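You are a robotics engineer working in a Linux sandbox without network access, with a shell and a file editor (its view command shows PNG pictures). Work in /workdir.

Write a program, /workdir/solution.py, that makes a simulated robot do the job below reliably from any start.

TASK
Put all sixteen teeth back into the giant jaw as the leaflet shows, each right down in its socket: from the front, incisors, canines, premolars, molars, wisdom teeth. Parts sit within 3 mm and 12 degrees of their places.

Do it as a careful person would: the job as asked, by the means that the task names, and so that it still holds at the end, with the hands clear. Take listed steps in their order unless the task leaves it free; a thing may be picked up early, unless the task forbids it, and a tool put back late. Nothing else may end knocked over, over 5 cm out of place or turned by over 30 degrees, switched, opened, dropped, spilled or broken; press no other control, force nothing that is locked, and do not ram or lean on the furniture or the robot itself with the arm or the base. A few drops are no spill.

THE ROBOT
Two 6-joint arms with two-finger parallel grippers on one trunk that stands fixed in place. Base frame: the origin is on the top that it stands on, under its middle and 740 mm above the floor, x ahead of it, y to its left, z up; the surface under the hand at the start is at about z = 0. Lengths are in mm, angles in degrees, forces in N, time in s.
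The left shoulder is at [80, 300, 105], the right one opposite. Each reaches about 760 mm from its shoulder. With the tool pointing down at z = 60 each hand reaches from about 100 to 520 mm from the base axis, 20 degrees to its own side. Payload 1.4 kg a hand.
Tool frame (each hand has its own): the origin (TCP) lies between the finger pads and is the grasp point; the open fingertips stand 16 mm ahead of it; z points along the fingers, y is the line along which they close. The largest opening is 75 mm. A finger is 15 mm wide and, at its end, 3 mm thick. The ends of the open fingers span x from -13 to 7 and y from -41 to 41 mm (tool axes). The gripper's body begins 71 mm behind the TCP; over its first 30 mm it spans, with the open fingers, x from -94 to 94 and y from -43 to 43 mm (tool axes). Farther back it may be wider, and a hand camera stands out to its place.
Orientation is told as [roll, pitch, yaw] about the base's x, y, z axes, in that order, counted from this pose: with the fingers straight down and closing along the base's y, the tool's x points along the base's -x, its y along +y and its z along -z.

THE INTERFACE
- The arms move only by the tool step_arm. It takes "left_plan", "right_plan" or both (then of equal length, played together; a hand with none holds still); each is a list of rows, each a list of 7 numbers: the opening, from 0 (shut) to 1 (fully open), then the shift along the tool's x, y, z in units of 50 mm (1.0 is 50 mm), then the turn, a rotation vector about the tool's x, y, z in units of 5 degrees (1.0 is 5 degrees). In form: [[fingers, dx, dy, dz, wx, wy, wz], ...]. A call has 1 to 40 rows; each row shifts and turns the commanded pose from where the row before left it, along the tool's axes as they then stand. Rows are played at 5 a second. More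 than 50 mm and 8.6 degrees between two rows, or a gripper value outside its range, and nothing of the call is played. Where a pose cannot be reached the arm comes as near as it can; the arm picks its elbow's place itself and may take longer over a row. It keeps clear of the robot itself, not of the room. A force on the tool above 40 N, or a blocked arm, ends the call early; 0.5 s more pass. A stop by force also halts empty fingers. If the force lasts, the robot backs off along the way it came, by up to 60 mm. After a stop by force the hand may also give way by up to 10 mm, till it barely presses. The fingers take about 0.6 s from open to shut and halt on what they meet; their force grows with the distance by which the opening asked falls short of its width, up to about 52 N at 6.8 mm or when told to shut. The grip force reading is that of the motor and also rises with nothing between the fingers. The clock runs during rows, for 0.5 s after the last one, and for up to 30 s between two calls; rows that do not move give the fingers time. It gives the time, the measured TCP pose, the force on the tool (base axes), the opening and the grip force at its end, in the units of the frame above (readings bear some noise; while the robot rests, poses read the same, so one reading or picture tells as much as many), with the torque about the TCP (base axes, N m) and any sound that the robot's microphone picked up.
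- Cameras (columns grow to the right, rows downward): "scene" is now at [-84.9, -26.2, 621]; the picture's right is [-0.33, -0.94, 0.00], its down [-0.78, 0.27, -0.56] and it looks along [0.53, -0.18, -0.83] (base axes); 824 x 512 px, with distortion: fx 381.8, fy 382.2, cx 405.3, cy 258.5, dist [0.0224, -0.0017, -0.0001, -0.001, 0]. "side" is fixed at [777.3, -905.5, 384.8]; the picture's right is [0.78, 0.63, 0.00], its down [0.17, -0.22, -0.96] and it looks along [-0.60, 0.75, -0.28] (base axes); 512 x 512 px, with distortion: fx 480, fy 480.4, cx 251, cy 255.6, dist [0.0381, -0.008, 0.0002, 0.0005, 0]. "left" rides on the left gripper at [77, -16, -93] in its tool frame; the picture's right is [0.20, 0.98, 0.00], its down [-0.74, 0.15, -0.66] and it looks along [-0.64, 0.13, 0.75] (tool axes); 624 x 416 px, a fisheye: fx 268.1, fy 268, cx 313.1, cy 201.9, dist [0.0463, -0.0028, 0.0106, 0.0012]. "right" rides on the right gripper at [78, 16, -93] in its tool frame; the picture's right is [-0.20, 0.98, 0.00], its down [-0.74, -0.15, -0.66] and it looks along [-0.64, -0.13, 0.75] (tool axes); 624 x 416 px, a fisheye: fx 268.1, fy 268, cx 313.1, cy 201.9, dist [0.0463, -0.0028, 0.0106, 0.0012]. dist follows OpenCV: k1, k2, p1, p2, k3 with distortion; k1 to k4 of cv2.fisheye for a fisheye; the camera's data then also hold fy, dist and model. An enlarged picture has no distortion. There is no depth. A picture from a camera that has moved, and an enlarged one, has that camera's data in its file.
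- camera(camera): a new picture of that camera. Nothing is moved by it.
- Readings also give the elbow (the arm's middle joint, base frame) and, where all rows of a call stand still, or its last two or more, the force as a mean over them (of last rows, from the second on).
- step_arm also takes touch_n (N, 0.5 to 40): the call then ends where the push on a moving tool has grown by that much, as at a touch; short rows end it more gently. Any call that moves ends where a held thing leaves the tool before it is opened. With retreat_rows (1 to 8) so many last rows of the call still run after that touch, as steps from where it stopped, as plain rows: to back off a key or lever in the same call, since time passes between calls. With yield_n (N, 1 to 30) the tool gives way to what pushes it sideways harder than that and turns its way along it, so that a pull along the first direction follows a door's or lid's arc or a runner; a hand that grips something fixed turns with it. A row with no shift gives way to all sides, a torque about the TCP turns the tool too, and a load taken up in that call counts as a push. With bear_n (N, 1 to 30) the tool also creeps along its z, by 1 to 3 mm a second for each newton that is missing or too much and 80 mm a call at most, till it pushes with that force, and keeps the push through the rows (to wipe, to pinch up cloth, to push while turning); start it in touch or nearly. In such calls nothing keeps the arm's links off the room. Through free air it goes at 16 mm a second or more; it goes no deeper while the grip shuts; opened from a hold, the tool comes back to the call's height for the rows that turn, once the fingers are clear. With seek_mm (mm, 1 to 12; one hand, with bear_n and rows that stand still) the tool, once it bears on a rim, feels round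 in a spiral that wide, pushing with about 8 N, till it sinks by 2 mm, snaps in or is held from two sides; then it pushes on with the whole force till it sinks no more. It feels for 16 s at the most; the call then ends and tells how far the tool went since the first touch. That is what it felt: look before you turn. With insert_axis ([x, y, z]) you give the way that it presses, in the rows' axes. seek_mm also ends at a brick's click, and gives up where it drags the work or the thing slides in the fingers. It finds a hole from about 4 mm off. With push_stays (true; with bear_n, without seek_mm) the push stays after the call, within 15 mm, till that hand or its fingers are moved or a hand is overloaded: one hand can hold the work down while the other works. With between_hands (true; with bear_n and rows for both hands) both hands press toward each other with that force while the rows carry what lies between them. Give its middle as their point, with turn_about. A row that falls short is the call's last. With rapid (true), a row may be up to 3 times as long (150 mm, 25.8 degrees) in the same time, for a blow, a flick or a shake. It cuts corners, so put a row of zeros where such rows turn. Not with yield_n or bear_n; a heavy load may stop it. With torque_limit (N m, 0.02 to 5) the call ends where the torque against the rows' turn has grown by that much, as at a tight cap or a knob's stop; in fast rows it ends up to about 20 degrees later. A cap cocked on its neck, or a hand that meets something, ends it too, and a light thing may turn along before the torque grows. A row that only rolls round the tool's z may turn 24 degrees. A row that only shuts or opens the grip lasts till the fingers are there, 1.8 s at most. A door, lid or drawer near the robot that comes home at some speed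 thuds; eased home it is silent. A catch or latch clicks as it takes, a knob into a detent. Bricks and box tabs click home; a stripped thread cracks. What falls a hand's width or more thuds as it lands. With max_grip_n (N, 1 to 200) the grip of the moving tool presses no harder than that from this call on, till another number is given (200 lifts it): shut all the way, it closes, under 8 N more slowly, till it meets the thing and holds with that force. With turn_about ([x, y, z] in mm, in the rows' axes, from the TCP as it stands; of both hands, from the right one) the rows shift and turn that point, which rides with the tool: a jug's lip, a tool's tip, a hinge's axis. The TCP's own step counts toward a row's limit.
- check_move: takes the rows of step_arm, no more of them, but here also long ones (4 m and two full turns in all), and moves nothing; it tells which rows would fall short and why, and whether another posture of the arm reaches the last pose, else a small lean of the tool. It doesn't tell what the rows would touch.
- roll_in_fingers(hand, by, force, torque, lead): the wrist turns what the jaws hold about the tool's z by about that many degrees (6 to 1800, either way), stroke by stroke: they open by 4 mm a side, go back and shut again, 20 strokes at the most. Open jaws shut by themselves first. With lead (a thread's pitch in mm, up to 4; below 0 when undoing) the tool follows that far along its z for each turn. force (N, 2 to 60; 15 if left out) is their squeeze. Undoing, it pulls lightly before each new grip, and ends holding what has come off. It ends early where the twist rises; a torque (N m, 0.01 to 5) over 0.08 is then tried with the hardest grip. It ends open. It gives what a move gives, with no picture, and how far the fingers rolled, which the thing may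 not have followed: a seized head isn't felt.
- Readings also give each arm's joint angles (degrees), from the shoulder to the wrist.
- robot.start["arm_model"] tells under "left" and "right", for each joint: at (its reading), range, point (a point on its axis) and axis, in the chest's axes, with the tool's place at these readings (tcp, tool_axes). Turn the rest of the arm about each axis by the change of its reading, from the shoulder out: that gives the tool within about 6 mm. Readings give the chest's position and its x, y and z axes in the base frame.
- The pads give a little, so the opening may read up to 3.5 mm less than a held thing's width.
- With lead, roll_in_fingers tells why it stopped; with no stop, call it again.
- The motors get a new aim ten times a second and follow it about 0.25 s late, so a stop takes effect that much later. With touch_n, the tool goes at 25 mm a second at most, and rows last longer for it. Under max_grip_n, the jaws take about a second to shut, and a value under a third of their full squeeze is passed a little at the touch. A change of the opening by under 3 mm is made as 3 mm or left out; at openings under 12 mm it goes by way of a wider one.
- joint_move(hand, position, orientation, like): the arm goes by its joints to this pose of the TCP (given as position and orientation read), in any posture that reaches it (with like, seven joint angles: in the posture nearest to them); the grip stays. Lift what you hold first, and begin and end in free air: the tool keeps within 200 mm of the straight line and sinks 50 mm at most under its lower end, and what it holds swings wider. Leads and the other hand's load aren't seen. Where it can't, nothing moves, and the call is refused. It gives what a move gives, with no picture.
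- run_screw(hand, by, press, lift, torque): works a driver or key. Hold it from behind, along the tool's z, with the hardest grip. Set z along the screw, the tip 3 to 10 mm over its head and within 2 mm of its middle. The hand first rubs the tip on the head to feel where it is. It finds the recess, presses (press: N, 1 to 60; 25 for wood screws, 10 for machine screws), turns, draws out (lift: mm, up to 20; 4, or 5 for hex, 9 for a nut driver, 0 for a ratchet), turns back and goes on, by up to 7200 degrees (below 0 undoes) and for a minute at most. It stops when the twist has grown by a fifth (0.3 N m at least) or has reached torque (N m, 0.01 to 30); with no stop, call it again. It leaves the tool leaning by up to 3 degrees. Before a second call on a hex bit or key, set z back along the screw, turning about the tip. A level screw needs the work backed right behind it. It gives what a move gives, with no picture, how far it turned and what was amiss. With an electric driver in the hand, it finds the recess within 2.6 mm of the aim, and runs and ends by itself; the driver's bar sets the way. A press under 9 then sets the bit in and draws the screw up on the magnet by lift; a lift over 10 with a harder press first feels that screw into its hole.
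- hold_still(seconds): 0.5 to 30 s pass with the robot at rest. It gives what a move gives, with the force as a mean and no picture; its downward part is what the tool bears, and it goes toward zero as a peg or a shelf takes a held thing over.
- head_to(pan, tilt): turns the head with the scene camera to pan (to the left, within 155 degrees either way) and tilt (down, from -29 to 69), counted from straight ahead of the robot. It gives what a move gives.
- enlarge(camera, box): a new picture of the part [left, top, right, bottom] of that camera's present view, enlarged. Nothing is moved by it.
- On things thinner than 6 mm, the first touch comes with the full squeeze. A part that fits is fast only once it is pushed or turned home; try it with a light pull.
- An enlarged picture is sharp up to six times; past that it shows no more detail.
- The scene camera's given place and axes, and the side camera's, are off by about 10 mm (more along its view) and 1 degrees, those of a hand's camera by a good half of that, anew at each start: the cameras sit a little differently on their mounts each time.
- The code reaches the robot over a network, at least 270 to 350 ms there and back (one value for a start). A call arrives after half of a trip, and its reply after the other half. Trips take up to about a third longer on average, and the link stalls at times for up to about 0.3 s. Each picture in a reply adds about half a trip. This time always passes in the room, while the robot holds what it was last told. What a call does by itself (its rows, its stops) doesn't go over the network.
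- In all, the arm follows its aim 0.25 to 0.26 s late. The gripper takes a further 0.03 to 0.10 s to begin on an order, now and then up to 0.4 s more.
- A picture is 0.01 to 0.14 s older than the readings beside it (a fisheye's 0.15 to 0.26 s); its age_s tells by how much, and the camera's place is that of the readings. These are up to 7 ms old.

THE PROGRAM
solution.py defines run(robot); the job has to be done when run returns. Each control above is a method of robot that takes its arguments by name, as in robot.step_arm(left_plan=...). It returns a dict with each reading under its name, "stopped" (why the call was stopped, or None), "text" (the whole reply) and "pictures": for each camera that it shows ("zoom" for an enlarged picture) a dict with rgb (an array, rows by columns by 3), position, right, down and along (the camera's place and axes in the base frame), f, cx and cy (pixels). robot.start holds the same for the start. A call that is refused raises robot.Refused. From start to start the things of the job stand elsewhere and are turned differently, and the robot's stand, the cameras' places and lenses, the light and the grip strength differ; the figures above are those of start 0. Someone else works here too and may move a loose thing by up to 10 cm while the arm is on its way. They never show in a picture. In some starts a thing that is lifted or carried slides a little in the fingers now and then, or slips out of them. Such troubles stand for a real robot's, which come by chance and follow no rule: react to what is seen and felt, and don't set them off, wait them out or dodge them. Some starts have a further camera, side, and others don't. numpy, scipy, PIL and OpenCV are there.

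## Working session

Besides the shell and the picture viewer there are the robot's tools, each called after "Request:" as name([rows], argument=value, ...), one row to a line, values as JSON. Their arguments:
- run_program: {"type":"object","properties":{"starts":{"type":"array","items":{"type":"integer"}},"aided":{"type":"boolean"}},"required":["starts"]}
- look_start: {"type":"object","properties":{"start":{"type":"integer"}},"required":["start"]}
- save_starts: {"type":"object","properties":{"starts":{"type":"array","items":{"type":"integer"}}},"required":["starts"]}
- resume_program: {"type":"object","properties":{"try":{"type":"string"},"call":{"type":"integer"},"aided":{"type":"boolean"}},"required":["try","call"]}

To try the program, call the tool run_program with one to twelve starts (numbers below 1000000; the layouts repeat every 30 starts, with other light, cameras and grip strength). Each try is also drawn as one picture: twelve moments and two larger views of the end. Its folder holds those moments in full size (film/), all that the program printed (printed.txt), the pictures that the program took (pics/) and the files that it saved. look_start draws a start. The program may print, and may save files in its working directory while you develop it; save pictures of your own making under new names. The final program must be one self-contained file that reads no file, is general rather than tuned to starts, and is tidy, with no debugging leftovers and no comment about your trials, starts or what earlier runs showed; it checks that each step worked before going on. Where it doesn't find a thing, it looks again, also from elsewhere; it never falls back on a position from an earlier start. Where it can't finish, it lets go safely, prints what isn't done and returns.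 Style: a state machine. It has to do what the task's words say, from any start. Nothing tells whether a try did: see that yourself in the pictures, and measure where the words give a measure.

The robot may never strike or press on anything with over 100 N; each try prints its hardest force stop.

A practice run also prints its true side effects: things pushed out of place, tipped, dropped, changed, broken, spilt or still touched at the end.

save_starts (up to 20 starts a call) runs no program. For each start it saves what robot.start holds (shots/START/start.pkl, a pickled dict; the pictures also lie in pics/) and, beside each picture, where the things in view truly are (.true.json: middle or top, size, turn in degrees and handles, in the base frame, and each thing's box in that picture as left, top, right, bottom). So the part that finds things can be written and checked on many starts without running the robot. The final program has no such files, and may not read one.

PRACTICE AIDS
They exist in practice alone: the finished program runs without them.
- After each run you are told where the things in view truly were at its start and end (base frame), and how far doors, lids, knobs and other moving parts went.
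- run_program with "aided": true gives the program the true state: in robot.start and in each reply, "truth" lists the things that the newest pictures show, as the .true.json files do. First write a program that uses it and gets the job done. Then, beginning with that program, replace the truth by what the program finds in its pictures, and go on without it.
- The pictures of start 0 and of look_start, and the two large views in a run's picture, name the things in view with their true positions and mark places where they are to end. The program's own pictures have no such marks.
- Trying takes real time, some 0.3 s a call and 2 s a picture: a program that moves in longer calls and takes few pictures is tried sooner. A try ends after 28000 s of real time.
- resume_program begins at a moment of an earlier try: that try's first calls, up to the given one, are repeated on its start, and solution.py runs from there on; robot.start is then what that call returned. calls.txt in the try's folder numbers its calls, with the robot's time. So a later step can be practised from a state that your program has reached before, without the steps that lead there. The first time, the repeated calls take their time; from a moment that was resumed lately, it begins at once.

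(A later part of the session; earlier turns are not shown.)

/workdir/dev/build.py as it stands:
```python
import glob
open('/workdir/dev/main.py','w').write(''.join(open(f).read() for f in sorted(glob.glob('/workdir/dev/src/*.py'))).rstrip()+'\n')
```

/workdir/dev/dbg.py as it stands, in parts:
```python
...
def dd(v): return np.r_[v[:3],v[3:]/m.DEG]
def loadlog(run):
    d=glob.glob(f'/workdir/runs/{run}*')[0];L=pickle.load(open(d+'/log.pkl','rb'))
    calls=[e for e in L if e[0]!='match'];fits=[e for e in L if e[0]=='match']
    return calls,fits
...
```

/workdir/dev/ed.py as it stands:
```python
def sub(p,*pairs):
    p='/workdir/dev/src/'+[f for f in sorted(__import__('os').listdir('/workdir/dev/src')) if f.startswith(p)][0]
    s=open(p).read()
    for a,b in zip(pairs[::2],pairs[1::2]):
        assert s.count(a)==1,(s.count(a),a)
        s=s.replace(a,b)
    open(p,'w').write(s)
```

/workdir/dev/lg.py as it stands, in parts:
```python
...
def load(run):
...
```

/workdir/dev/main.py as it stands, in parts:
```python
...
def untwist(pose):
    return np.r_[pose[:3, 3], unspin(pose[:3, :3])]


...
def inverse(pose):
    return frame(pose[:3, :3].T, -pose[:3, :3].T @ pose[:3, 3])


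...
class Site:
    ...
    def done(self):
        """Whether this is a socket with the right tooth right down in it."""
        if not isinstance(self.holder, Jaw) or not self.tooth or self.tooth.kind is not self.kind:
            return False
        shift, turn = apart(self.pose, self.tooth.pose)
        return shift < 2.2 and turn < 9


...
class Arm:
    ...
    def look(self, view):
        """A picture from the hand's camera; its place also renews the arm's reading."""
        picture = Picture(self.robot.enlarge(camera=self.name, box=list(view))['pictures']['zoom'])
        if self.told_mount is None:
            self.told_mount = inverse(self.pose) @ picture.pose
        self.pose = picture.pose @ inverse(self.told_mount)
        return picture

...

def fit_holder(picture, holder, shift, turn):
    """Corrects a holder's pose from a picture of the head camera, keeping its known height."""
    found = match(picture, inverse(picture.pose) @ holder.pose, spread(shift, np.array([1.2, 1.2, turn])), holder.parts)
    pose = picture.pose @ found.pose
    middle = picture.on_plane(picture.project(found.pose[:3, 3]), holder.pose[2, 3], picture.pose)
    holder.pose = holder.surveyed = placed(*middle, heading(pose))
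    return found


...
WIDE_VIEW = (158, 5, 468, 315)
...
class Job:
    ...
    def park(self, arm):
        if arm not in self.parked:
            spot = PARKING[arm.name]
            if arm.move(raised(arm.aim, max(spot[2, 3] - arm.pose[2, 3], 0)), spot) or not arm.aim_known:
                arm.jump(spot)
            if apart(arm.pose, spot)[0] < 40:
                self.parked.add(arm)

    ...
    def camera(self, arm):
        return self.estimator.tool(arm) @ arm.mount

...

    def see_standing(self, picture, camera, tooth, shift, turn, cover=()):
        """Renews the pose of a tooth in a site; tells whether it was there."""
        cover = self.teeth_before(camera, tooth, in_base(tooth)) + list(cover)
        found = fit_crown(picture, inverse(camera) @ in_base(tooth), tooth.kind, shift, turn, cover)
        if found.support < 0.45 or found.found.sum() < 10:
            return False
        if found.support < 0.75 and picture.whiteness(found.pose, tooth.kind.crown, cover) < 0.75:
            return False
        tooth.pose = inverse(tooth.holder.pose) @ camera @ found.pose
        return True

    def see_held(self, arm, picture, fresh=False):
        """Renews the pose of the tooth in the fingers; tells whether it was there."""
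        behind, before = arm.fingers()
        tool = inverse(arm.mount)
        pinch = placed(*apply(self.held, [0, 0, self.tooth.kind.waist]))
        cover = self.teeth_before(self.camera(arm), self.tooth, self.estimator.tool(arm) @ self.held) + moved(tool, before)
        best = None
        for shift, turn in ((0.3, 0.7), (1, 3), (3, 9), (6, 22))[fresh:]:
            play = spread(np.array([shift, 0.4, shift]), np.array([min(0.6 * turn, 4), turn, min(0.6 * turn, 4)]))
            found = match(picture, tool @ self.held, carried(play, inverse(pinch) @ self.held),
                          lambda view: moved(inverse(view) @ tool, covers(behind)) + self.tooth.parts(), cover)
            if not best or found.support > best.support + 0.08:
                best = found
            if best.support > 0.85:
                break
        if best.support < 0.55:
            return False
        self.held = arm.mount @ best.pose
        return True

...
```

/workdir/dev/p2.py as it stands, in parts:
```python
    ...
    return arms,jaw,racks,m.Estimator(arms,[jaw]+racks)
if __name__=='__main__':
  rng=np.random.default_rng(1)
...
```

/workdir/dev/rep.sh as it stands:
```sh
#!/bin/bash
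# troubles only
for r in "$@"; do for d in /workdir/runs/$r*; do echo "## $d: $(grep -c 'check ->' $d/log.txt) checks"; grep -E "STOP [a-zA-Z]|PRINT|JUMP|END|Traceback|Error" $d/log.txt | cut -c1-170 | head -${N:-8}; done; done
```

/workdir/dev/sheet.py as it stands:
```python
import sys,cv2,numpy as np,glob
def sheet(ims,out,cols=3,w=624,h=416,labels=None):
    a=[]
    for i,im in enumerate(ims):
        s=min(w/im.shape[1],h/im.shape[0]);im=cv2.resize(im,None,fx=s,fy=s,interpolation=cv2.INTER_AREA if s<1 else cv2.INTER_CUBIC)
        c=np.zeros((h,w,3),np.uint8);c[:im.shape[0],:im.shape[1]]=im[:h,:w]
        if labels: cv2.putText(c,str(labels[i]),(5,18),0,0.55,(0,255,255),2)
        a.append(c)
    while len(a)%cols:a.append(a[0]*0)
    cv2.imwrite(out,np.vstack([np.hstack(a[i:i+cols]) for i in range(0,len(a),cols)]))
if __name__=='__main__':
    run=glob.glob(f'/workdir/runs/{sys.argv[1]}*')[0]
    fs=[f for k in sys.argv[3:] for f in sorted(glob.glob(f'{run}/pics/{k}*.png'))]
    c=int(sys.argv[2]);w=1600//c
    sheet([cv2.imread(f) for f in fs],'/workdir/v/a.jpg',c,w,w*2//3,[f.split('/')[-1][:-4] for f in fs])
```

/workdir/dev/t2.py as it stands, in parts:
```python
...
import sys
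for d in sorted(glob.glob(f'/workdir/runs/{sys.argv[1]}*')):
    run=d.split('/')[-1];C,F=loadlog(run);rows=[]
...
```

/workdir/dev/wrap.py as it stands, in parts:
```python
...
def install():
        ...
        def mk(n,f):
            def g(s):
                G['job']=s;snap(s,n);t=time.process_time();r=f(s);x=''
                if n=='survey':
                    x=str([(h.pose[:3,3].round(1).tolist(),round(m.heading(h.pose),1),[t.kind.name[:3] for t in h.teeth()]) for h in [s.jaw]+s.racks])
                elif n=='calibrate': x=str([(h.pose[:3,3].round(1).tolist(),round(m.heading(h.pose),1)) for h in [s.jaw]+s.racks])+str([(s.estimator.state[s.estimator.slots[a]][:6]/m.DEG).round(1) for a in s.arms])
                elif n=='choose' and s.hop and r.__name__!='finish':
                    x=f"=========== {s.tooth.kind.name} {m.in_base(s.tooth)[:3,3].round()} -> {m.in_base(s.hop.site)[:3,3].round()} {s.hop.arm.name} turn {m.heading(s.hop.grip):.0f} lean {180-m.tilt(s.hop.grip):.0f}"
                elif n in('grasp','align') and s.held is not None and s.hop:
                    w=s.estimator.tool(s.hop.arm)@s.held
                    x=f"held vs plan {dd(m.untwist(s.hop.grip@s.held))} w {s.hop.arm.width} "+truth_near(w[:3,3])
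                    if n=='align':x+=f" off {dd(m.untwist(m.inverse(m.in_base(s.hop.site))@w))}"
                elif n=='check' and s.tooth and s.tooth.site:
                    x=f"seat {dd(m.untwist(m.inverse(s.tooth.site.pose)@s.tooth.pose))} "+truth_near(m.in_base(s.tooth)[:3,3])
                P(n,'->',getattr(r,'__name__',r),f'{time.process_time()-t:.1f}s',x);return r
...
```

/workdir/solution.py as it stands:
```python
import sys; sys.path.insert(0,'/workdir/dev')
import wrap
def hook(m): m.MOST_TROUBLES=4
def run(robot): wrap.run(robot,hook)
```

Request:
run_program(starts=[8,9,10,11,12,13,14,15,16,17,18,19], aided=true)

```text
start 8: the program ran to its end; ended at 1051 s after 573 calls; force stops 0; side effects: none; picture: runs/013_start8/film.png
truly, at the start (base frame, mm): premolar tooth middle [287.0, 196.0, 32.0], turned -90.0 degrees; incisor tooth middle [287.0, 140.0, 34.0], turned -90.0 degrees; molar tooth middle [287.0, 84.0, 31.0], turned -90.0 degrees; canine tooth middle [287.0, 28.0, 37.0], turned -90.0 degrees; molar tooth middle [353.0, 196.0, 31.0], turned -90.0 degrees; wisdom tooth middle [353.0, 140.0, 30.0], turned -90.0 degrees; incisor tooth middle [353.0, 84.0, 34.0], turned -90.0 degrees; premolar tooth middle [353.0, 28.0, 32.0], turned -90.0 degrees; incisor tooth middle [287.0, -348.0, 34.0], turned -90.0 degrees; molar tooth middle [287.0, -404.0, 31.0], turned -90.0 degrees; premolar tooth middle [287.0, -460.0, 32.0], turned -90.0 degrees; incisor tooth middle [287.0, -516.0, 34.0], turned -90.0 degrees; wisdom tooth middle [353.0, -348.0, 30.0], turned -90.0 degrees; premolar tooth middle [353.0, -404.0, 32.0], turned -90.0 degrees; canine tooth middle [353.0, -460.0, 37.0], turned -90.0 degrees; molar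 tooth middle [353.0, -516.0, 31.0], turned -90.0 degrees
truly, at the end (base frame, mm): premolar tooth middle [280.0, -92.0, 46.0], turned -159.0 degrees; incisor tooth middle [222.0, -150.0, 48.0], turned -97.0 degrees; molar tooth middle [309.0, -81.0, 45.0], turned -160.0 degrees; canine tooth middle [239.0, -114.0, 51.0], turned -137.0 degrees; molar tooth middle [343.0, -72.0, 45.0], turned -163.0 degrees; wisdom tooth middle [376.0, -66.0, 44.0], turned -172.0 degrees; incisor tooth middle [227.0, -131.0, 48.0], turned -114.0 degrees; premolar tooth middle [259.0, -102.0, 46.0], turned -152.0 degrees; incisor tooth middle [222.0, -170.0, 48.0], turned -83.0 degrees; molar tooth middle [308.0, -238.0, 45.0], turned -16.0 degrees; premolar tooth middle [259.0, -219.0, 46.0], turned -27.0 degrees; incisor tooth middle [227.0, -189.0, 48.0], turned -66.0 degrees; wisdom tooth middle [376.0, -253.0, 44.0], turned -7.0 degrees; premolar tooth middle [280.0, -229.0, 46.0], turned -21.0 degrees; canine tooth middle [240.0, -206.0, 51.0], turned -43.0 degrees; molar tooth middle [343.0, -247.0, 45.0], turned -11.0 degrees
0 notes; real 1151s

start 9: the program ran to its end; ended at 923 s after 530 calls; force stops 0; side effects: none; picture: runs/013_start9/film.png
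truly, at the start (base frame, mm): premolar tooth middle [287.0, 196.0, 32.0], turned -90.0 degrees; incisor tooth middle [287.0, 140.0, 34.0], turned -90.0 degrees; molar tooth middle [287.0, 84.0, 31.0], turned -90.0 degrees; canine tooth middle [287.0, 28.0, 37.0], turned -90.0 degrees; molar tooth middle [353.0, 196.0, 31.0], turned -90.0 degrees; wisdom tooth middle [353.0, 140.0, 30.0], turned -90.0 degrees; incisor tooth middle [353.0, 84.0, 34.0], turned -90.0 degrees; premolar tooth middle [353.0, 28.0, 32.0], turned -90.0 degrees; incisor tooth middle [287.0, -348.0, 34.0], turned -90.0 degrees; molar tooth middle [287.0, -404.0, 31.0], turned -90.0 degrees; premolar tooth middle [287.0, -460.0, 32.0], turned -90.0 degrees; incisor tooth middle [287.0, -516.0, 34.0], turned -90.0 degrees; wisdom tooth middle [353.0, -348.0, 30.0], turned -90.0 degrees; premolar tooth middle [353.0, -404.0, 32.0], turned -90.0 degrees; canine tooth middle [353.0, -460.0, 37.0], turned -90.0 degrees; molar tooth middle [353.0, -516.0, 31.0], turned -90.0 degrees
truly, at the end (base frame, mm): premolar tooth middle [280.0, -91.0, 46.0], turned -158.0 degrees; incisor tooth middle [223.0, -151.0, 48.0], turned -95.0 degrees; molar tooth middle [309.0, -82.0, 45.0], turned -163.0 degrees; canine tooth middle [240.0, -115.0, 51.0], turned -137.0 degrees; molar tooth middle [342.0, -72.0, 45.0], turned -169.0 degrees; wisdom tooth middle [376.0, -67.0, 44.0], turned -171.0 degrees; incisor tooth middle [228.0, -131.0, 48.0], turned -114.0 degrees; premolar tooth middle [259.0, -101.0, 46.0], turned -153.0 degrees; incisor tooth middle [223.0, -170.0, 48.0], turned -84.0 degrees; molar tooth middle [309.0, -239.0, 45.0], turned -17.0 degrees; premolar tooth middle [259.0, -219.0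, 46.0], turned -28.0 degrees; incisor tooth middle [228.0, -189.0, 48.0], turned -66.0 degrees; wisdom tooth middle [376.0, -253.0, 44.0], turned -6.0 degrees; premolar tooth middle [281.0, -229.0, 46.0], turned -22.0 degrees; canine tooth middle [240.0, -206.0, 51.0], turned -44.0 degrees; molar tooth middle [343.0, -247.0, 45.0], turned -11.0 degrees
0 notes; real 1040s

start 10: the program ran to its end; ended at 987 s after 542 calls; force stops 0; side effects: none; picture: runs/013_start10/film.png
truly, at the start (base frame, mm): premolar tooth middle [287.0, 196.0, 32.0], turned -90.0 degrees; incisor tooth middle [287.0, 140.0, 34.0], turned -90.0 degrees; molar tooth middle [287.0, 84.0, 31.0], turned -90.0 degrees; canine tooth middle [287.0, 28.0, 37.0], turned -90.0 degrees; molar tooth middle [353.0, 196.0, 31.0], turned -90.0 degrees; wisdom tooth middle [353.0, 140.0, 30.0], turned -90.0 degrees; incisor tooth middle [353.0, 84.0, 34.0], turned -90.0 degrees; premolar tooth middle [353.0, 28.0, 32.0], turned -90.0 degrees; incisor tooth middle [287.0, -348.0, 34.0], turned -90.0 degrees; molar tooth middle [287.0, -404.0, 31.0], turned -90.0 degrees; premolar tooth middle [287.0, -460.0, 32.0], turned -90.0 degrees; incisor tooth middle [287.0, -516.0, 34.0], turned -90.0 degrees; wisdom tooth middle [353.0, -348.0, 30.0], turned -90.0 degrees; premolar tooth middle [353.0, -404.0, 32.0], turned -90.0 degrees; canine tooth middle [353.0, -460.0, 37.0], turned -90.0 degrees; molar tooth middle [353.0, -516.0, 31.0], turned -90.0 degrees
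truly, at the end (base frame, mm): premolar tooth middle [281.0, -91.0, 46.0], turned -158.0 degrees; incisor tooth middle [222.0, -150.0, 48.0], turned -97.0 degrees; molar tooth middle [308.0, -81.0, 45.0], turned -163.0 degrees; canine tooth middle [240.0, -115.0, 51.0], turned -138.0 degrees; molar tooth middle [342.0, -72.0, 45.0], turned -170.0 degrees; wisdom tooth middle [376.0, -66.0, 44.0], turned -171.0 degrees; incisor tooth middle [228.0, -131.0, 48.0], turned -115.0 degrees; premolar tooth middle [259.0, -101.0, 46.0], turned -152.0 degrees; incisor tooth middle [223.0, -170.0, 48.0], turned -83.0 degrees; molar tooth middle [308.0, -239.0, 45.0], turned -16.0 degrees; premolar tooth middle [259.0, -219.0, 46.0], turned -28.0 degrees; incisor tooth middle [227.0, -189.0, 48.0], turned -66.0 degrees; wisdom tooth middle [376.0, -253.0, 44.0], turned -7.0 degrees; premolar tooth middle [280.0, -229.0, 46.0], turned -22.0 degrees; canine tooth middle [240.0, -205.0, 51.0], turned -40.0 degrees; molar tooth middle [343.0, -247.0, 45.0], turned -11.0 degrees
0 notes; real 1091s

start 11: the program ran to its end; ended at 1057 s after 577 calls; force stops 0; side effects: none; picture: runs/013_start11/film.png
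truly, at the start (base frame, mm): premolar tooth middle [287.0, 196.0, 32.0], turned -90.0 degrees; incisor tooth middle [287.0, 140.0, 34.0], turned -90.0 degrees; molar tooth middle [287.0, 84.0, 31.0], turned -90.0 degrees; canine tooth middle [287.0, 28.0, 37.0], turned -90.0 degrees; molar tooth middle [353.0, 196.0, 31.0], turned -90.0 degrees; wisdom tooth middle [353.0, 140.0, 30.0], turned -90.0 degrees; incisor tooth middle [353.0, 84.0, 34.0], turned -90.0 degrees; premolar tooth middle [353.0, 28.0, 32.0], turned -90.0 degrees; incisor tooth middle [287.0, -348.0, 34.0], turned -90.0 degrees; molar tooth middle [287.0, -404.0, 31.0], turned -90.0 degrees; premolar tooth middle [287.0, -460.0, 32.0], turned -90.0 degrees; incisor tooth middle [287.0, -516.0, 34.0], turned -90.0 degrees; wisdom tooth middle [353.0, -348.0, 30.0], turned -90.0 degrees; premolar tooth middle [353.0, -404.0, 32.0], turned -90.0 degrees; canine tooth middle [353.0, -460.0, 37.0], turned -90.0 degrees; molar tooth middle [353.0, -516.0, 31.0], turned -90.0 degrees
truly, at the end (base frame, mm): premolar tooth middle [281.0, -91.0, 46.0], turned -159.0 degrees; incisor tooth middle [222.0, -151.0, 48.0], turned -98.0 degrees; molar tooth middle [308.0, -82.0, 45.0], turned -162.0 degrees; canine tooth middle [240.0, -115.0, 51.0], turned -137.0 degrees; molar tooth middle [343.0, -73.0, 45.0], turned -168.0 degrees; wisdom tooth middle [376.0, -67.0, 44.0], turned -171.0 degrees; incisor tooth middle [228.0, -131.0, 48.0], turned -114.0 degrees; premolar tooth middle [258.0, -102.0, 46.0], turned -152.0 degrees; incisor tooth middle [222.0, -170.0, 48.0], turned -82.0 degrees; molar tooth middle [308.0, -238.0, 45.0], turned -16.0 degrees; premolar tooth middle [259.0, -220.0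, 46.0], turned -28.0 degrees; incisor tooth middle [227.0, -189.0, 48.0], turned -66.0 degrees; wisdom tooth middle [376.0, -253.0, 44.0], turned -8.0 degrees; premolar tooth middle [280.0, -229.0, 46.0], turned -21.0 degrees; canine tooth middle [240.0, -206.0, 51.0], turned -44.0 degrees; molar tooth middle [343.0, -248.0, 45.0], turned -11.0 degrees
0 notes; real 1133s

start 12: the program ran to its end; ended at 930 s after 529 calls; force stops 0; side effects: none; picture: runs/013_start12/film.png
truly, at the start (base frame, mm): premolar tooth middle [287.0, 196.0, 32.0], turned -90.0 degrees; incisor tooth middle [287.0, 140.0, 34.0], turned -90.0 degrees; molar tooth middle [287.0, 84.0, 31.0], turned -90.0 degrees; canine tooth middle [287.0, 28.0, 37.0], turned -90.0 degrees; molar tooth middle [353.0, 196.0, 31.0], turned -90.0 degrees; wisdom tooth middle [353.0, 140.0, 30.0], turned -90.0 degrees; incisor tooth middle [353.0, 84.0, 34.0], turned -90.0 degrees; premolar tooth middle [353.0, 28.0, 32.0], turned -90.0 degrees; incisor tooth middle [287.0, -348.0, 34.0], turned -90.0 degrees; molar tooth middle [287.0, -404.0, 31.0], turned -90.0 degrees; premolar tooth middle [287.0, -460.0, 32.0], turned -90.0 degrees; incisor tooth middle [287.0, -516.0, 34.0], turned -90.0 degrees; wisdom tooth middle [353.0, -348.0, 30.0], turned -90.0 degrees; premolar tooth middle [353.0, -404.0, 32.0], turned -90.0 degrees; canine tooth middle [353.0, -460.0, 37.0], turned -90.0 degrees; molar tooth middle [353.0, -516.0, 31.0], turned -90.0 degrees
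truly, at the end (base frame, mm): premolar tooth middle [280.0, -90.0, 46.0], turned -157.0 degrees; incisor tooth middle [223.0, -150.0, 48.0], turned -97.0 degrees; molar tooth middle [308.0, -82.0, 45.0], turned -164.0 degrees; canine tooth middle [240.0, -114.0, 51.0], turned -143.0 degrees; molar tooth middle [342.0, -72.0, 45.0], turned -169.0 degrees; wisdom tooth middle [375.0, -67.0, 44.0], turned -169.0 degrees; incisor tooth middle [228.0, -132.0, 48.0], turned -113.0 degrees; premolar tooth middle [259.0, -101.0, 46.0], turned -152.0 degrees; incisor tooth middle [223.0, -170.0, 48.0], turned -83.0 degrees; molar tooth middle [308.0, -239.0, 45.0], turned -16.0 degrees; premolar tooth middle [259.0, -219.0, 46.0], turned -28.0 degrees; incisor tooth middle [228.0, -189.0, 48.0], turned -66.0 degrees; wisdom tooth middle [376.0, -254.0, 44.0], turned -7.0 degrees; premolar tooth middle [281.0, -229.0, 46.0], turned -22.0 degrees; canine tooth middle [240.0, -205.0, 51.0], turned -43.0 degrees; molar tooth middle [343.0, -247.0, 45.0], turned -10.0 degrees
0 notes; real 1042s

start 13: the program ran to its end; ended at 1032 s after 566 calls; force stops 0; side effects: none; picture: runs/013_start13/film.png
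truly, at the start (base frame, mm): premolar tooth middle [287.0, 196.0, 32.0], turned -90.0 degrees; incisor tooth middle [287.0, 140.0, 34.0], turned -90.0 degrees; molar tooth middle [287.0, 84.0, 31.0], turned -90.0 degrees; canine tooth middle [287.0, 28.0, 37.0], turned -90.0 degrees; molar tooth middle [353.0, 196.0, 31.0], turned -90.0 degrees; wisdom tooth middle [353.0, 140.0, 30.0], turned -90.0 degrees; incisor tooth middle [353.0, 84.0, 34.0], turned -90.0 degrees; premolar tooth middle [353.0, 28.0, 32.0], turned -90.0 degrees; incisor tooth middle [287.0, -348.0, 34.0], turned -90.0 degrees; molar tooth middle [287.0, -404.0, 31.0], turned -90.0 degrees; premolar tooth middle [287.0, -460.0, 32.0], turned -90.0 degrees; incisor tooth middle [287.0, -516.0, 34.0], turned -90.0 degrees; wisdom tooth middle [353.0, -348.0, 30.0], turned -90.0 degrees; premolar tooth middle [353.0, -404.0, 32.0], turned -90.0 degrees; canine tooth middle [353.0, -460.0, 37.0], turned -90.0 degrees; molar tooth middle [353.0, -516.0, 31.0], turned -90.0 degrees
truly, at the end (base frame, mm): premolar tooth middle [280.0, -91.0, 46.0], turned -158.0 degrees; incisor tooth middle [223.0, -151.0, 48.0], turned -97.0 degrees; molar tooth middle [309.0, -81.0, 45.0], turned -162.0 degrees; canine tooth middle [240.0, -115.0, 51.0], turned -137.0 degrees; molar tooth middle [343.0, -72.0, 45.0], turned -167.0 degrees; wisdom tooth middle [375.0, -67.0, 44.0], turned -173.0 degrees; incisor tooth middle [228.0, -132.0, 48.0], turned -114.0 degrees; premolar tooth middle [259.0, -101.0, 46.0], turned -155.0 degrees; incisor tooth middle [222.0, -170.0, 48.0], turned -83.0 degrees; molar tooth middle [309.0, -239.0, 45.0], turned -16.0 degrees; premolar tooth middle [258.0, -219.0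, 46.0], turned -28.0 degrees; incisor tooth middle [227.0, -189.0, 48.0], turned -66.0 degrees; wisdom tooth middle [375.0, -253.0, 44.0], turned -7.0 degrees; premolar tooth middle [280.0, -229.0, 46.0], turned -22.0 degrees; canine tooth middle [240.0, -206.0, 51.0], turned -43.0 degrees; molar tooth middle [343.0, -248.0, 45.0], turned -11.0 degrees
0 notes; real 1138s

start 14: the program ran to its end; ended at 1024 s after 558 calls; force stops 0; side effects: none; picture: runs/013_start14/film.png
truly, at the start (base frame, mm): premolar tooth middle [287.0, 196.0, 32.0], turned -90.0 degrees; incisor tooth middle [287.0, 140.0, 34.0], turned -90.0 degrees; molar tooth middle [287.0, 84.0, 31.0], turned -90.0 degrees; canine tooth middle [287.0, 28.0, 37.0], turned -90.0 degrees; molar tooth middle [353.0, 196.0, 31.0], turned -90.0 degrees; wisdom tooth middle [353.0, 140.0, 30.0], turned -90.0 degrees; incisor tooth middle [353.0, 84.0, 34.0], turned -90.0 degrees; premolar tooth middle [353.0, 28.0, 32.0], turned -90.0 degrees; incisor tooth middle [287.0, -348.0, 34.0], turned -90.0 degrees; molar tooth middle [287.0, -404.0, 31.0], turned -90.0 degrees; premolar tooth middle [287.0, -460.0, 32.0], turned -90.0 degrees; incisor tooth middle [287.0, -516.0, 34.0], turned -90.0 degrees; wisdom tooth middle [353.0, -348.0, 30.0], turned -90.0 degrees; premolar tooth middle [353.0, -404.0, 32.0], turned -90.0 degrees; canine tooth middle [353.0, -460.0, 37.0], turned -90.0 degrees; molar tooth middle [353.0, -516.0, 31.0], turned -90.0 degrees
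truly, at the end (base frame, mm): premolar tooth middle [281.0, -91.0, 46.0], turned -158.0 degrees; incisor tooth middle [227.0, -132.0, 48.0], turned -115.0 degrees; molar tooth middle [309.0, -82.0, 45.0], turned -163.0 degrees; canine tooth middle [240.0, -115.0, 51.0], turned -137.0 degrees; molar tooth middle [343.0, -73.0, 45.0], turned -168.0 degrees; wisdom tooth middle [376.0, -67.0, 44.0], turned -172.0 degrees; incisor tooth middle [222.0, -150.0, 48.0], turned -95.0 degrees; premolar tooth middle [259.0, -102.0, 46.0], turned -152.0 degrees; incisor tooth middle [223.0, -170.0, 48.0], turned -83.0 degrees; molar tooth middle [308.0, -238.0, 45.0], turned -14.0 degrees; premolar tooth middle [259.0, -218.0, 46.0], turned -28.0 degrees; incisor tooth middle [228.0, -189.0, 48.0], turned -66.0 degrees; wisdom tooth middle [375.0, -253.0, 44.0], turned -7.0 degrees; premolar tooth middle [280.0, -229.0, 46.0], turned -22.0 degrees; canine tooth middle [240.0, -205.0, 51.0], turned -43.0 degrees; molar tooth middle [342.0, -248.0, 45.0], turned -11.0 degrees
0 notes; real 1115s

start 15: the program ran to its end; ended at 1078 s after 595 calls; force stops 0; side effects: none; picture: runs/013_start15/film.png
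truly, at the start (base frame, mm): premolar tooth middle [287.0, 196.0, 32.0], turned -90.0 degrees; incisor tooth middle [287.0, 140.0, 34.0], turned -90.0 degrees; molar tooth middle [287.0, 84.0, 31.0], turned -90.0 degrees; canine tooth middle [287.0, 28.0, 37.0], turned -90.0 degrees; molar tooth middle [353.0, 196.0, 31.0], turned -90.0 degrees; wisdom tooth middle [353.0, 140.0, 30.0], turned -90.0 degrees; incisor tooth middle [353.0, 84.0, 34.0], turned -90.0 degrees; premolar tooth middle [353.0, 28.0, 32.0], turned -90.0 degrees; incisor tooth middle [287.0, -348.0, 34.0], turned -90.0 degrees; molar tooth middle [287.0, -404.0, 31.0], turned -90.0 degrees; premolar tooth middle [287.0, -460.0, 32.0], turned -90.0 degrees; incisor tooth middle [287.0, -516.0, 34.0], turned -90.0 degrees; wisdom tooth middle [353.0, -348.0, 30.0], turned -90.0 degrees; premolar tooth middle [353.0, -404.0, 32.0], turned -90.0 degrees; canine tooth middle [353.0, -460.0, 37.0], turned -90.0 degrees; molar tooth middle [353.0, -516.0, 31.0], turned -90.0 degrees
truly, at the end (base frame, mm): premolar tooth middle [281.0, -91.0, 46.0], turned -159.0 degrees; incisor tooth middle [222.0, -150.0, 48.0], turned -99.0 degrees; molar tooth middle [309.0, -82.0, 45.0], turned -163.0 degrees; canine tooth middle [240.0, -115.0, 51.0], turned -137.0 degrees; molar tooth middle [343.0, -73.0, 45.0], turned -167.0 degrees; wisdom tooth middle [376.0, -67.0, 44.0], turned -172.0 degrees; incisor tooth middle [228.0, -131.0, 48.0], turned -114.0 degrees; premolar tooth middle [259.0, -101.0, 46.0], turned -152.0 degrees; incisor tooth middle [222.0, -169.0, 48.0], turned -83.0 degrees; molar tooth middle [308.0, -239.0, 45.0], turned -14.0 degrees; premolar tooth middle [259.0, -220.0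, 46.0], turned -28.0 degrees; incisor tooth middle [228.0, -189.0, 48.0], turned -66.0 degrees; wisdom tooth middle [375.0, -253.0, 44.0], turned -7.0 degrees; premolar tooth middle [280.0, -229.0, 46.0], turned -24.0 degrees; canine tooth middle [240.0, -206.0, 51.0], turned -44.0 degrees; molar tooth middle [343.0, -248.0, 45.0], turned -11.0 degrees
0 notes; real 1200s

start 16: the program ran to its end; ended at 891 s after 504 calls; force stops 0; side effects: none; picture: runs/013_start16/film.png
truly, at the start (base frame, mm): premolar tooth middle [287.0, 196.0, 32.0], turned -90.0 degrees; incisor tooth middle [287.0, 140.0, 34.0], turned -90.0 degrees; molar tooth middle [287.0, 84.0, 31.0], turned -90.0 degrees; canine tooth middle [287.0, 28.0, 37.0], turned -90.0 degrees; molar tooth middle [353.0, 196.0, 31.0], turned -90.0 degrees; wisdom tooth middle [353.0, 140.0, 30.0], turned -90.0 degrees; incisor tooth middle [353.0, 84.0, 34.0], turned -90.0 degrees; premolar tooth middle [353.0, 28.0, 32.0], turned -90.0 degrees; incisor tooth middle [287.0, -348.0, 34.0], turned -90.0 degrees; molar tooth middle [287.0, -404.0, 31.0], turned -90.0 degrees; premolar tooth middle [287.0, -460.0, 32.0], turned -90.0 degrees; incisor tooth middle [287.0, -516.0, 34.0], turned -90.0 degrees; wisdom tooth middle [353.0, -348.0, 30.0], turned -90.0 degrees; premolar tooth middle [353.0, -404.0, 32.0], turned -90.0 degrees; canine tooth middle [353.0, -460.0, 37.0], turned -90.0 degrees; molar tooth middle [353.0, -516.0, 31.0], turned -90.0 degrees
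truly, at the end (base frame, mm): premolar tooth middle [280.0, -91.0, 46.0], turned -158.0 degrees; incisor tooth middle [222.0, -150.0, 48.0], turned -96.0 degrees; molar tooth middle [309.0, -82.0, 45.0], turned -163.0 degrees; canine tooth middle [240.0, -115.0, 51.0], turned -137.0 degrees; molar tooth middle [343.0, -72.0, 45.0], turned -168.0 degrees; wisdom tooth middle [375.0, -66.0, 44.0], turned -171.0 degrees; incisor tooth middle [228.0, -132.0, 48.0], turned -114.0 degrees; premolar tooth middle [259.0, -101.0, 46.0], turned -152.0 degrees; incisor tooth middle [222.0, -170.0, 48.0], turned -83.0 degrees; molar tooth middle [309.0, -239.0, 45.0], turned -16.0 degrees; premolar tooth middle [259.0, -219.0, 46.0], turned -28.0 degrees; incisor tooth middle [228.0, -189.0, 48.0], turned -66.0 degrees; wisdom tooth middle [376.0, -254.0, 44.0], turned -7.0 degrees; premolar tooth middle [280.0, -229.0, 46.0], turned -22.0 degrees; canine tooth middle [240.0, -205.0, 51.0], turned -43.0 degrees; molar tooth middle [343.0, -248.0, 45.0], turned -11.0 degrees
0 notes; real 999s

start 17: the program ran to its end; ended at 984 s after 545 calls; force stops 0; side effects: none; picture: runs/013_start17/film.png
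truly, at the start (base frame, mm): premolar tooth middle [287.0, 196.0, 32.0], turned -90.0 degrees; incisor tooth middle [287.0, 140.0, 34.0], turned -90.0 degrees; molar tooth middle [287.0, 84.0, 31.0], turned -90.0 degrees; canine tooth middle [287.0, 28.0, 37.0], turned -90.0 degrees; molar tooth middle [353.0, 196.0, 31.0], turned -90.0 degrees; wisdom tooth middle [353.0, 140.0, 30.0], turned -90.0 degrees; incisor tooth middle [353.0, 84.0, 34.0], turned -90.0 degrees; premolar tooth middle [353.0, 28.0, 32.0], turned -90.0 degrees; incisor tooth middle [287.0, -348.0, 34.0], turned -90.0 degrees; molar tooth middle [287.0, -404.0, 31.0], turned -90.0 degrees; premolar tooth middle [287.0, -460.0, 32.0], turned -90.0 degrees; incisor tooth middle [287.0, -516.0, 34.0], turned -90.0 degrees; wisdom tooth middle [353.0, -348.0, 30.0], turned -90.0 degrees; premolar tooth middle [353.0, -404.0, 32.0], turned -90.0 degrees; canine tooth middle [353.0, -460.0, 37.0], turned -90.0 degrees; molar tooth middle [353.0, -516.0, 31.0], turned -90.0 degrees
truly, at the end (base frame, mm): premolar tooth middle [280.0, -91.0, 46.0], turned -159.0 degrees; incisor tooth middle [223.0, -150.0, 48.0], turned -97.0 degrees; molar tooth middle [309.0, -82.0, 45.0], turned -163.0 degrees; canine tooth middle [240.0, -115.0, 51.0], turned -138.0 degrees; molar tooth middle [343.0, -73.0, 45.0], turned -167.0 degrees; wisdom tooth middle [375.0, -66.0, 44.0], turned -173.0 degrees; incisor tooth middle [227.0, -131.0, 48.0], turned -114.0 degrees; premolar tooth middle [259.0, -102.0, 46.0], turned -152.0 degrees; incisor tooth middle [223.0, -170.0, 48.0], turned -83.0 degrees; molar tooth middle [308.0, -238.0, 45.0], turned -16.0 degrees; premolar tooth middle [258.0, -218.0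, 46.0], turned -28.0 degrees; incisor tooth middle [228.0, -189.0, 48.0], turned -66.0 degrees; wisdom tooth middle [376.0, -253.0, 44.0], turned -8.0 degrees; premolar tooth middle [280.0, -228.0, 46.0], turned -22.0 degrees; canine tooth middle [240.0, -205.0, 51.0], turned -44.0 degrees; molar tooth middle [343.0, -247.0, 45.0], turned -11.0 degrees
0 notes; real 1127s

start 18: the program ran to its end; ended at 1029 s after 570 calls; force stops 0; side effects: none; picture: runs/013_start18/film.png
truly, at the start (base frame, mm): premolar tooth middle [287.0, 196.0, 32.0], turned -90.0 degrees; incisor tooth middle [287.0, 140.0, 34.0], turned -90.0 degrees; molar tooth middle [287.0, 84.0, 31.0], turned -90.0 degrees; canine tooth middle [287.0, 28.0, 37.0], turned -90.0 degrees; molar tooth middle [353.0, 196.0, 31.0], turned -90.0 degrees; wisdom tooth middle [353.0, 140.0, 30.0], turned -90.0 degrees; incisor tooth middle [353.0, 84.0, 34.0], turned -90.0 degrees; premolar tooth middle [353.0, 28.0, 32.0], turned -90.0 degrees; incisor tooth middle [287.0, -348.0, 34.0], turned -90.0 degrees; molar tooth middle [287.0, -404.0, 31.0], turned -90.0 degrees; premolar tooth middle [287.0, -460.0, 32.0], turned -90.0 degrees; incisor tooth middle [287.0, -516.0, 34.0], turned -90.0 degrees; wisdom tooth middle [353.0, -348.0, 30.0], turned -90.0 degrees; premolar tooth middle [353.0, -404.0, 32.0], turned -90.0 degrees; canine tooth middle [353.0, -460.0, 37.0], turned -90.0 degrees; molar tooth middle [353.0, -516.0, 31.0], turned -90.0 degrees
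truly, at the end (base frame, mm): premolar tooth middle [280.0, -92.0, 46.0], turned -158.0 degrees; incisor tooth middle [228.0, -132.0, 48.0], turned -114.0 degrees; molar tooth middle [309.0, -82.0, 45.0], turned -162.0 degrees; canine tooth middle [240.0, -115.0, 51.0], turned -141.0 degrees; molar tooth middle [343.0, -73.0, 45.0], turned -169.0 degrees; wisdom tooth middle [376.0, -67.0, 44.0], turned -172.0 degrees; incisor tooth middle [223.0, -150.0, 48.0], turned -95.0 degrees; premolar tooth middle [259.0, -101.0, 46.0], turned -152.0 degrees; incisor tooth middle [223.0, -170.0, 48.0], turned -83.0 degrees; molar tooth middle [309.0, -239.0, 45.0], turned -16.0 degrees; premolar tooth middle [259.0, -219.0, 46.0], turned -28.0 degrees; incisor tooth middle [227.0, -189.0, 48.0], turned -67.0 degrees; wisdom tooth middle [376.0, -254.0, 44.0], turned -8.0 degrees; premolar tooth middle [279.0, -229.0, 46.0], turned -22.0 degrees; canine tooth middle [240.0, -206.0, 51.0], turned -44.0 degrees; molar tooth middle [343.0, -248.0, 45.0], turned -11.0 degrees
0 notes; real 1137s

start 19: the program ran to its end; ended at 979 s after 568 calls; force stops 0; side effects: none; picture: runs/013_start19/film.png
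truly, at the start (base frame, mm): premolar tooth middle [287.0, 196.0, 32.0], turned -90.0 degrees; incisor tooth middle [287.0, 140.0, 34.0], turned -90.0 degrees; molar tooth middle [287.0, 84.0, 31.0], turned -90.0 degrees; canine tooth middle [287.0, 28.0, 37.0], turned -90.0 degrees; molar tooth middle [353.0, 196.0, 31.0], turned -90.0 degrees; wisdom tooth middle [353.0, 140.0, 30.0], turned -90.0 degrees; incisor tooth middle [353.0, 84.0, 34.0], turned -90.0 degrees; premolar tooth middle [353.0, 28.0, 32.0], turned -90.0 degrees; incisor tooth middle [287.0, -348.0, 34.0], turned -90.0 degrees; molar tooth middle [287.0, -404.0, 31.0], turned -90.0 degrees; premolar tooth middle [287.0, -460.0, 32.0], turned -90.0 degrees; incisor tooth middle [287.0, -516.0, 34.0], turned -90.0 degrees; wisdom tooth middle [353.0, -348.0, 30.0], turned -90.0 degrees; premolar tooth middle [353.0, -404.0, 32.0], turned -90.0 degrees; canine tooth middle [353.0, -460.0, 37.0], turned -90.0 degrees; molar tooth middle [353.0, -516.0, 31.0], turned -90.0 degrees
truly, at the end (base frame, mm): premolar tooth middle [280.0, -91.0, 46.0], turned -158.0 degrees; incisor tooth middle [222.0, -150.0, 48.0], turned -97.0 degrees; molar tooth middle [309.0, -81.0, 45.0], turned -162.0 degrees; canine tooth middle [240.0, -114.0, 51.0], turned -139.0 degrees; molar tooth middle [344.0, -73.0, 45.0], turned -167.0 degrees; wisdom tooth middle [376.0, -66.0, 44.0], turned -171.0 degrees; incisor tooth middle [227.0, -132.0, 48.0], turned -115.0 degrees; premolar tooth middle [259.0, -100.0, 46.0], turned -151.0 degrees; incisor tooth middle [223.0, -170.0, 48.0], turned -83.0 degrees; molar tooth middle [309.0, -238.0, 45.0], turned -15.0 degrees; premolar tooth middle [259.0, -219.0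, 46.0], turned -28.0 degrees; incisor tooth middle [228.0, -189.0, 48.0], turned -66.0 degrees; wisdom tooth middle [375.0, -253.0, 44.0], turned -7.0 degrees; premolar tooth middle [280.0, -229.0, 46.0], turned -22.0 degrees; canine tooth middle [240.0, -206.0, 51.0], turned -44.0 degrees; molar tooth middle [343.0, -247.0, 45.0], turned -11.0 degrees
0 notes; real 1094s
```

```bash
cd /workdir/dev; ls ../runs/013_start8; cat > t4.py <<'E'
from dbg import *
import sys,re
ARCH=[(k.name.split()[0][:5],300+x,-160+s*y,-90-s*a) for k,x,y,a in m.ARCH for s in(-1,1)]
Z=dict(incis=48,canin=51,premo=46,molar=45,wisdo=44)
def judge(truth):
    worst=[0,0];n=0
    for k,x,y,a in ARCH:
        t=min(truth,key=lambda t:np.hypot(t['centre'][0]-x,t['centre'][1]-y));d=np.linalg.norm(np.subtract(t['centre'],[x,y,Z[k]]));e=np.hypot((t['yaw']-a+180)%360-180,t['tilt'])
        if t['name'][:5]==k and d<=3 and e<=12:n+=1;worst=np.maximum(worst,[d,e])
    return n,worst
if __name__=='__main__':
  for d in sorted(glob.glob(f'/workdir/runs/{sys.argv[1]}*')):
    run=d.split('/')[-1];C,F=loadlog(run+'/../'+run) if 0 else (lambda L:([e for e in L if e[0]!='match'],[e for e in L if e[0]=='match']))(pickle.load(open(d+'/log.pkl','rb')))
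    last={}
    for _,k,r in F:
        key=(k['who'],k['n'])
        if key not in last or r['support']>last[key][1]['support']+(.08 if k['who']=='see_held' else -9): last[key]=(k,r)
    mins={w:round(min([r['support'] for (ww,n),(k,r) in last.items() if ww==w] or [9]),2) for w in('fit_holder','calibrate','locate','see_standing','see_held')}
    sl=[]
    for (w,n),(k,r) in last.items():
        ch=dd(m.untwist(m.inverse(k['pose'])@r['pose']))
        if w=='see_held' and (np.linalg.norm(ch[:3])>2.5 or np.linalg.norm(ch[3:])>5): sl.append((n,round(np.linalg.norm(ch[:3]),1),round(np.linalg.norm(ch[3:]),1)))
    print(run,list(map(float,mins.values())),'slides',[tuple(map(float,s)) for s in sl])
E
python t4.py 013; N=4 ./rep.sh 013 | grep -v -E "END|^##" | head -20
```

```text
calls.txt
film
film.png
log.pkl
log.txt
ov
pics
printed.txt
solution.py
state
013_start10 [0.96, 0.79, 0.8, 0.59, 0.68] slides []
013_start11 [0.96, 0.81, 0.86, 0.73, 0.7] slides []
013_start12 [0.95, 0.82, 0.88, 0.78, 0.73] slides []
013_start13 [0.92, 0.81, 0.82, 0.72, 0.68] slides [(547.0, 2.5, 1.7)]
013_start14 [0.95, 0.8, 0.86, 0.72, 0.65] slides []
013_start15 [0.95, 0.81, 0.84, 0.72, 0.73] slides []
013_start16 [0.97, 0.76, 0.8, 0.64, 0.68] slides []
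013_start17 [0.95, 0.84, 0.81, 0.57, 0.67] slides [(294.0, 2.8, 1.7), (319.0, 4.0, 1.1)]
013_start18 [0.94, 0.81, 0.88, 0.69, 0.68] slides []
013_start19 [0.96, 0.79, 0.81, 0.59, 0.7] slides []
013_start8 [0.92, 0.81, 0.82, 0.65, 0.68] slides []
013_start9 [0.91, 0.78, 0.8, 0.7, 0.7] slides []
```

View /workdir/runs/013_start10/film.png

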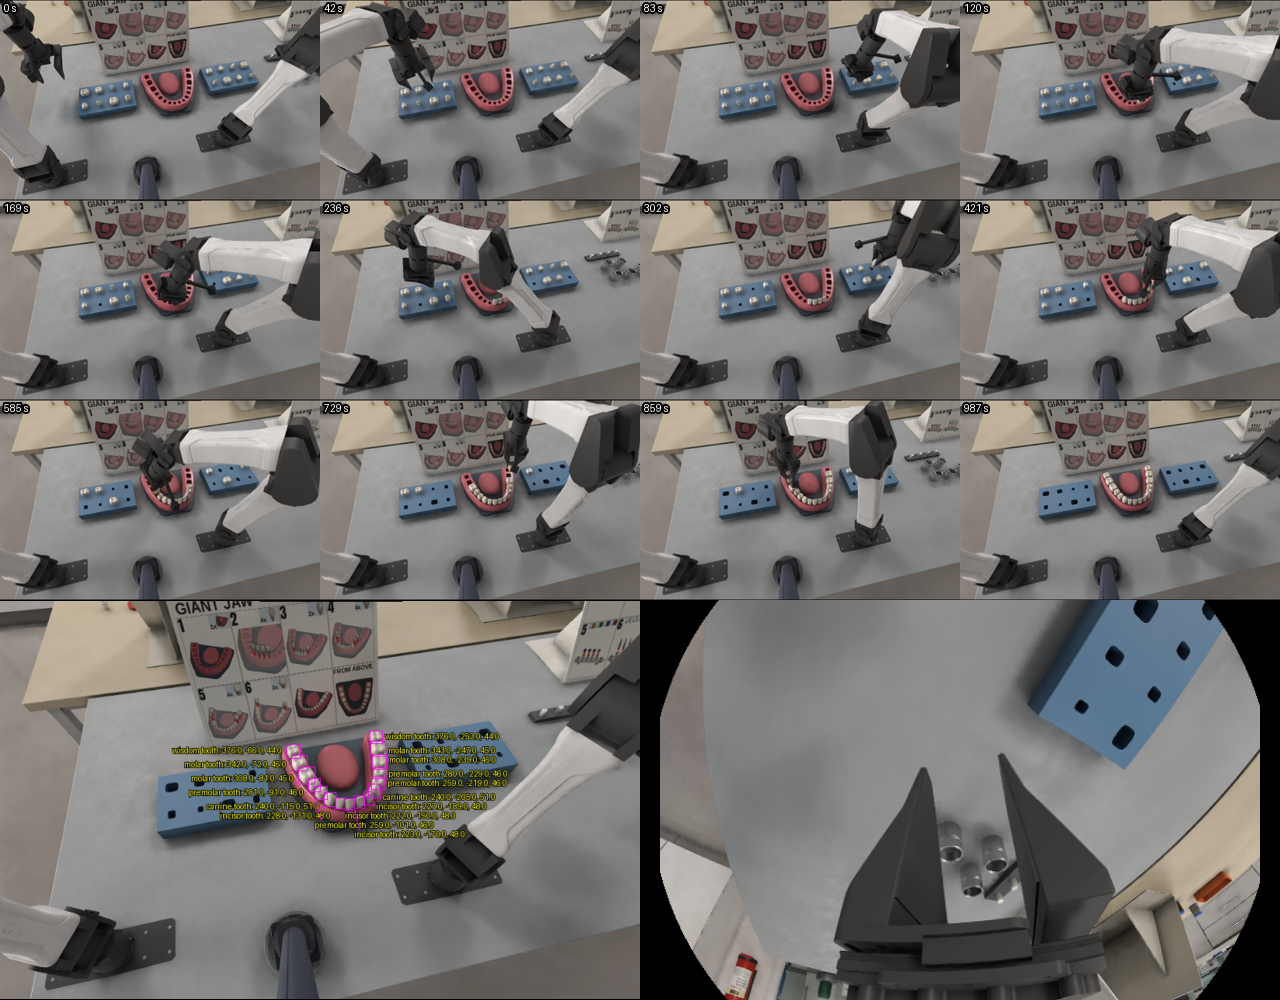

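```bash
cd /workdir/dev; cp ../solution.py devsol.py; python - <<'E'
from ed import sub
sub('h','''            arm.look(WIDE_VIEW)
            self.robot.camera(camera=arm.name)
''','','''            self.robot.camera(camera='scene')
            self.robot.enlarge(camera='scene', box=[200, 60, 640, 360])
''','','''        for arm in self.arms:
            self.park(arm)
        return None
''','''        for arm in self.arms:
            self.park(arm)
        missing = [site.kind.name for site in self.jaw.sites if not site.done()] if self.jaw else ['all teeth']
        print('Not done: ' + ', '.join(missing) if missing else 'All sixteen teeth sit in the jaw.')
        return None
''')
E
python build.py; cp main.py ../solution.py; grep -n "import" ../solution.py
```

```text
7:import itertools
8:from collections import namedtuple
10:import cv2
11:import numpy as np
12:from scipy.optimize import linear_sum_assignment
13:from scipy.spatial.transform import Rotation
```

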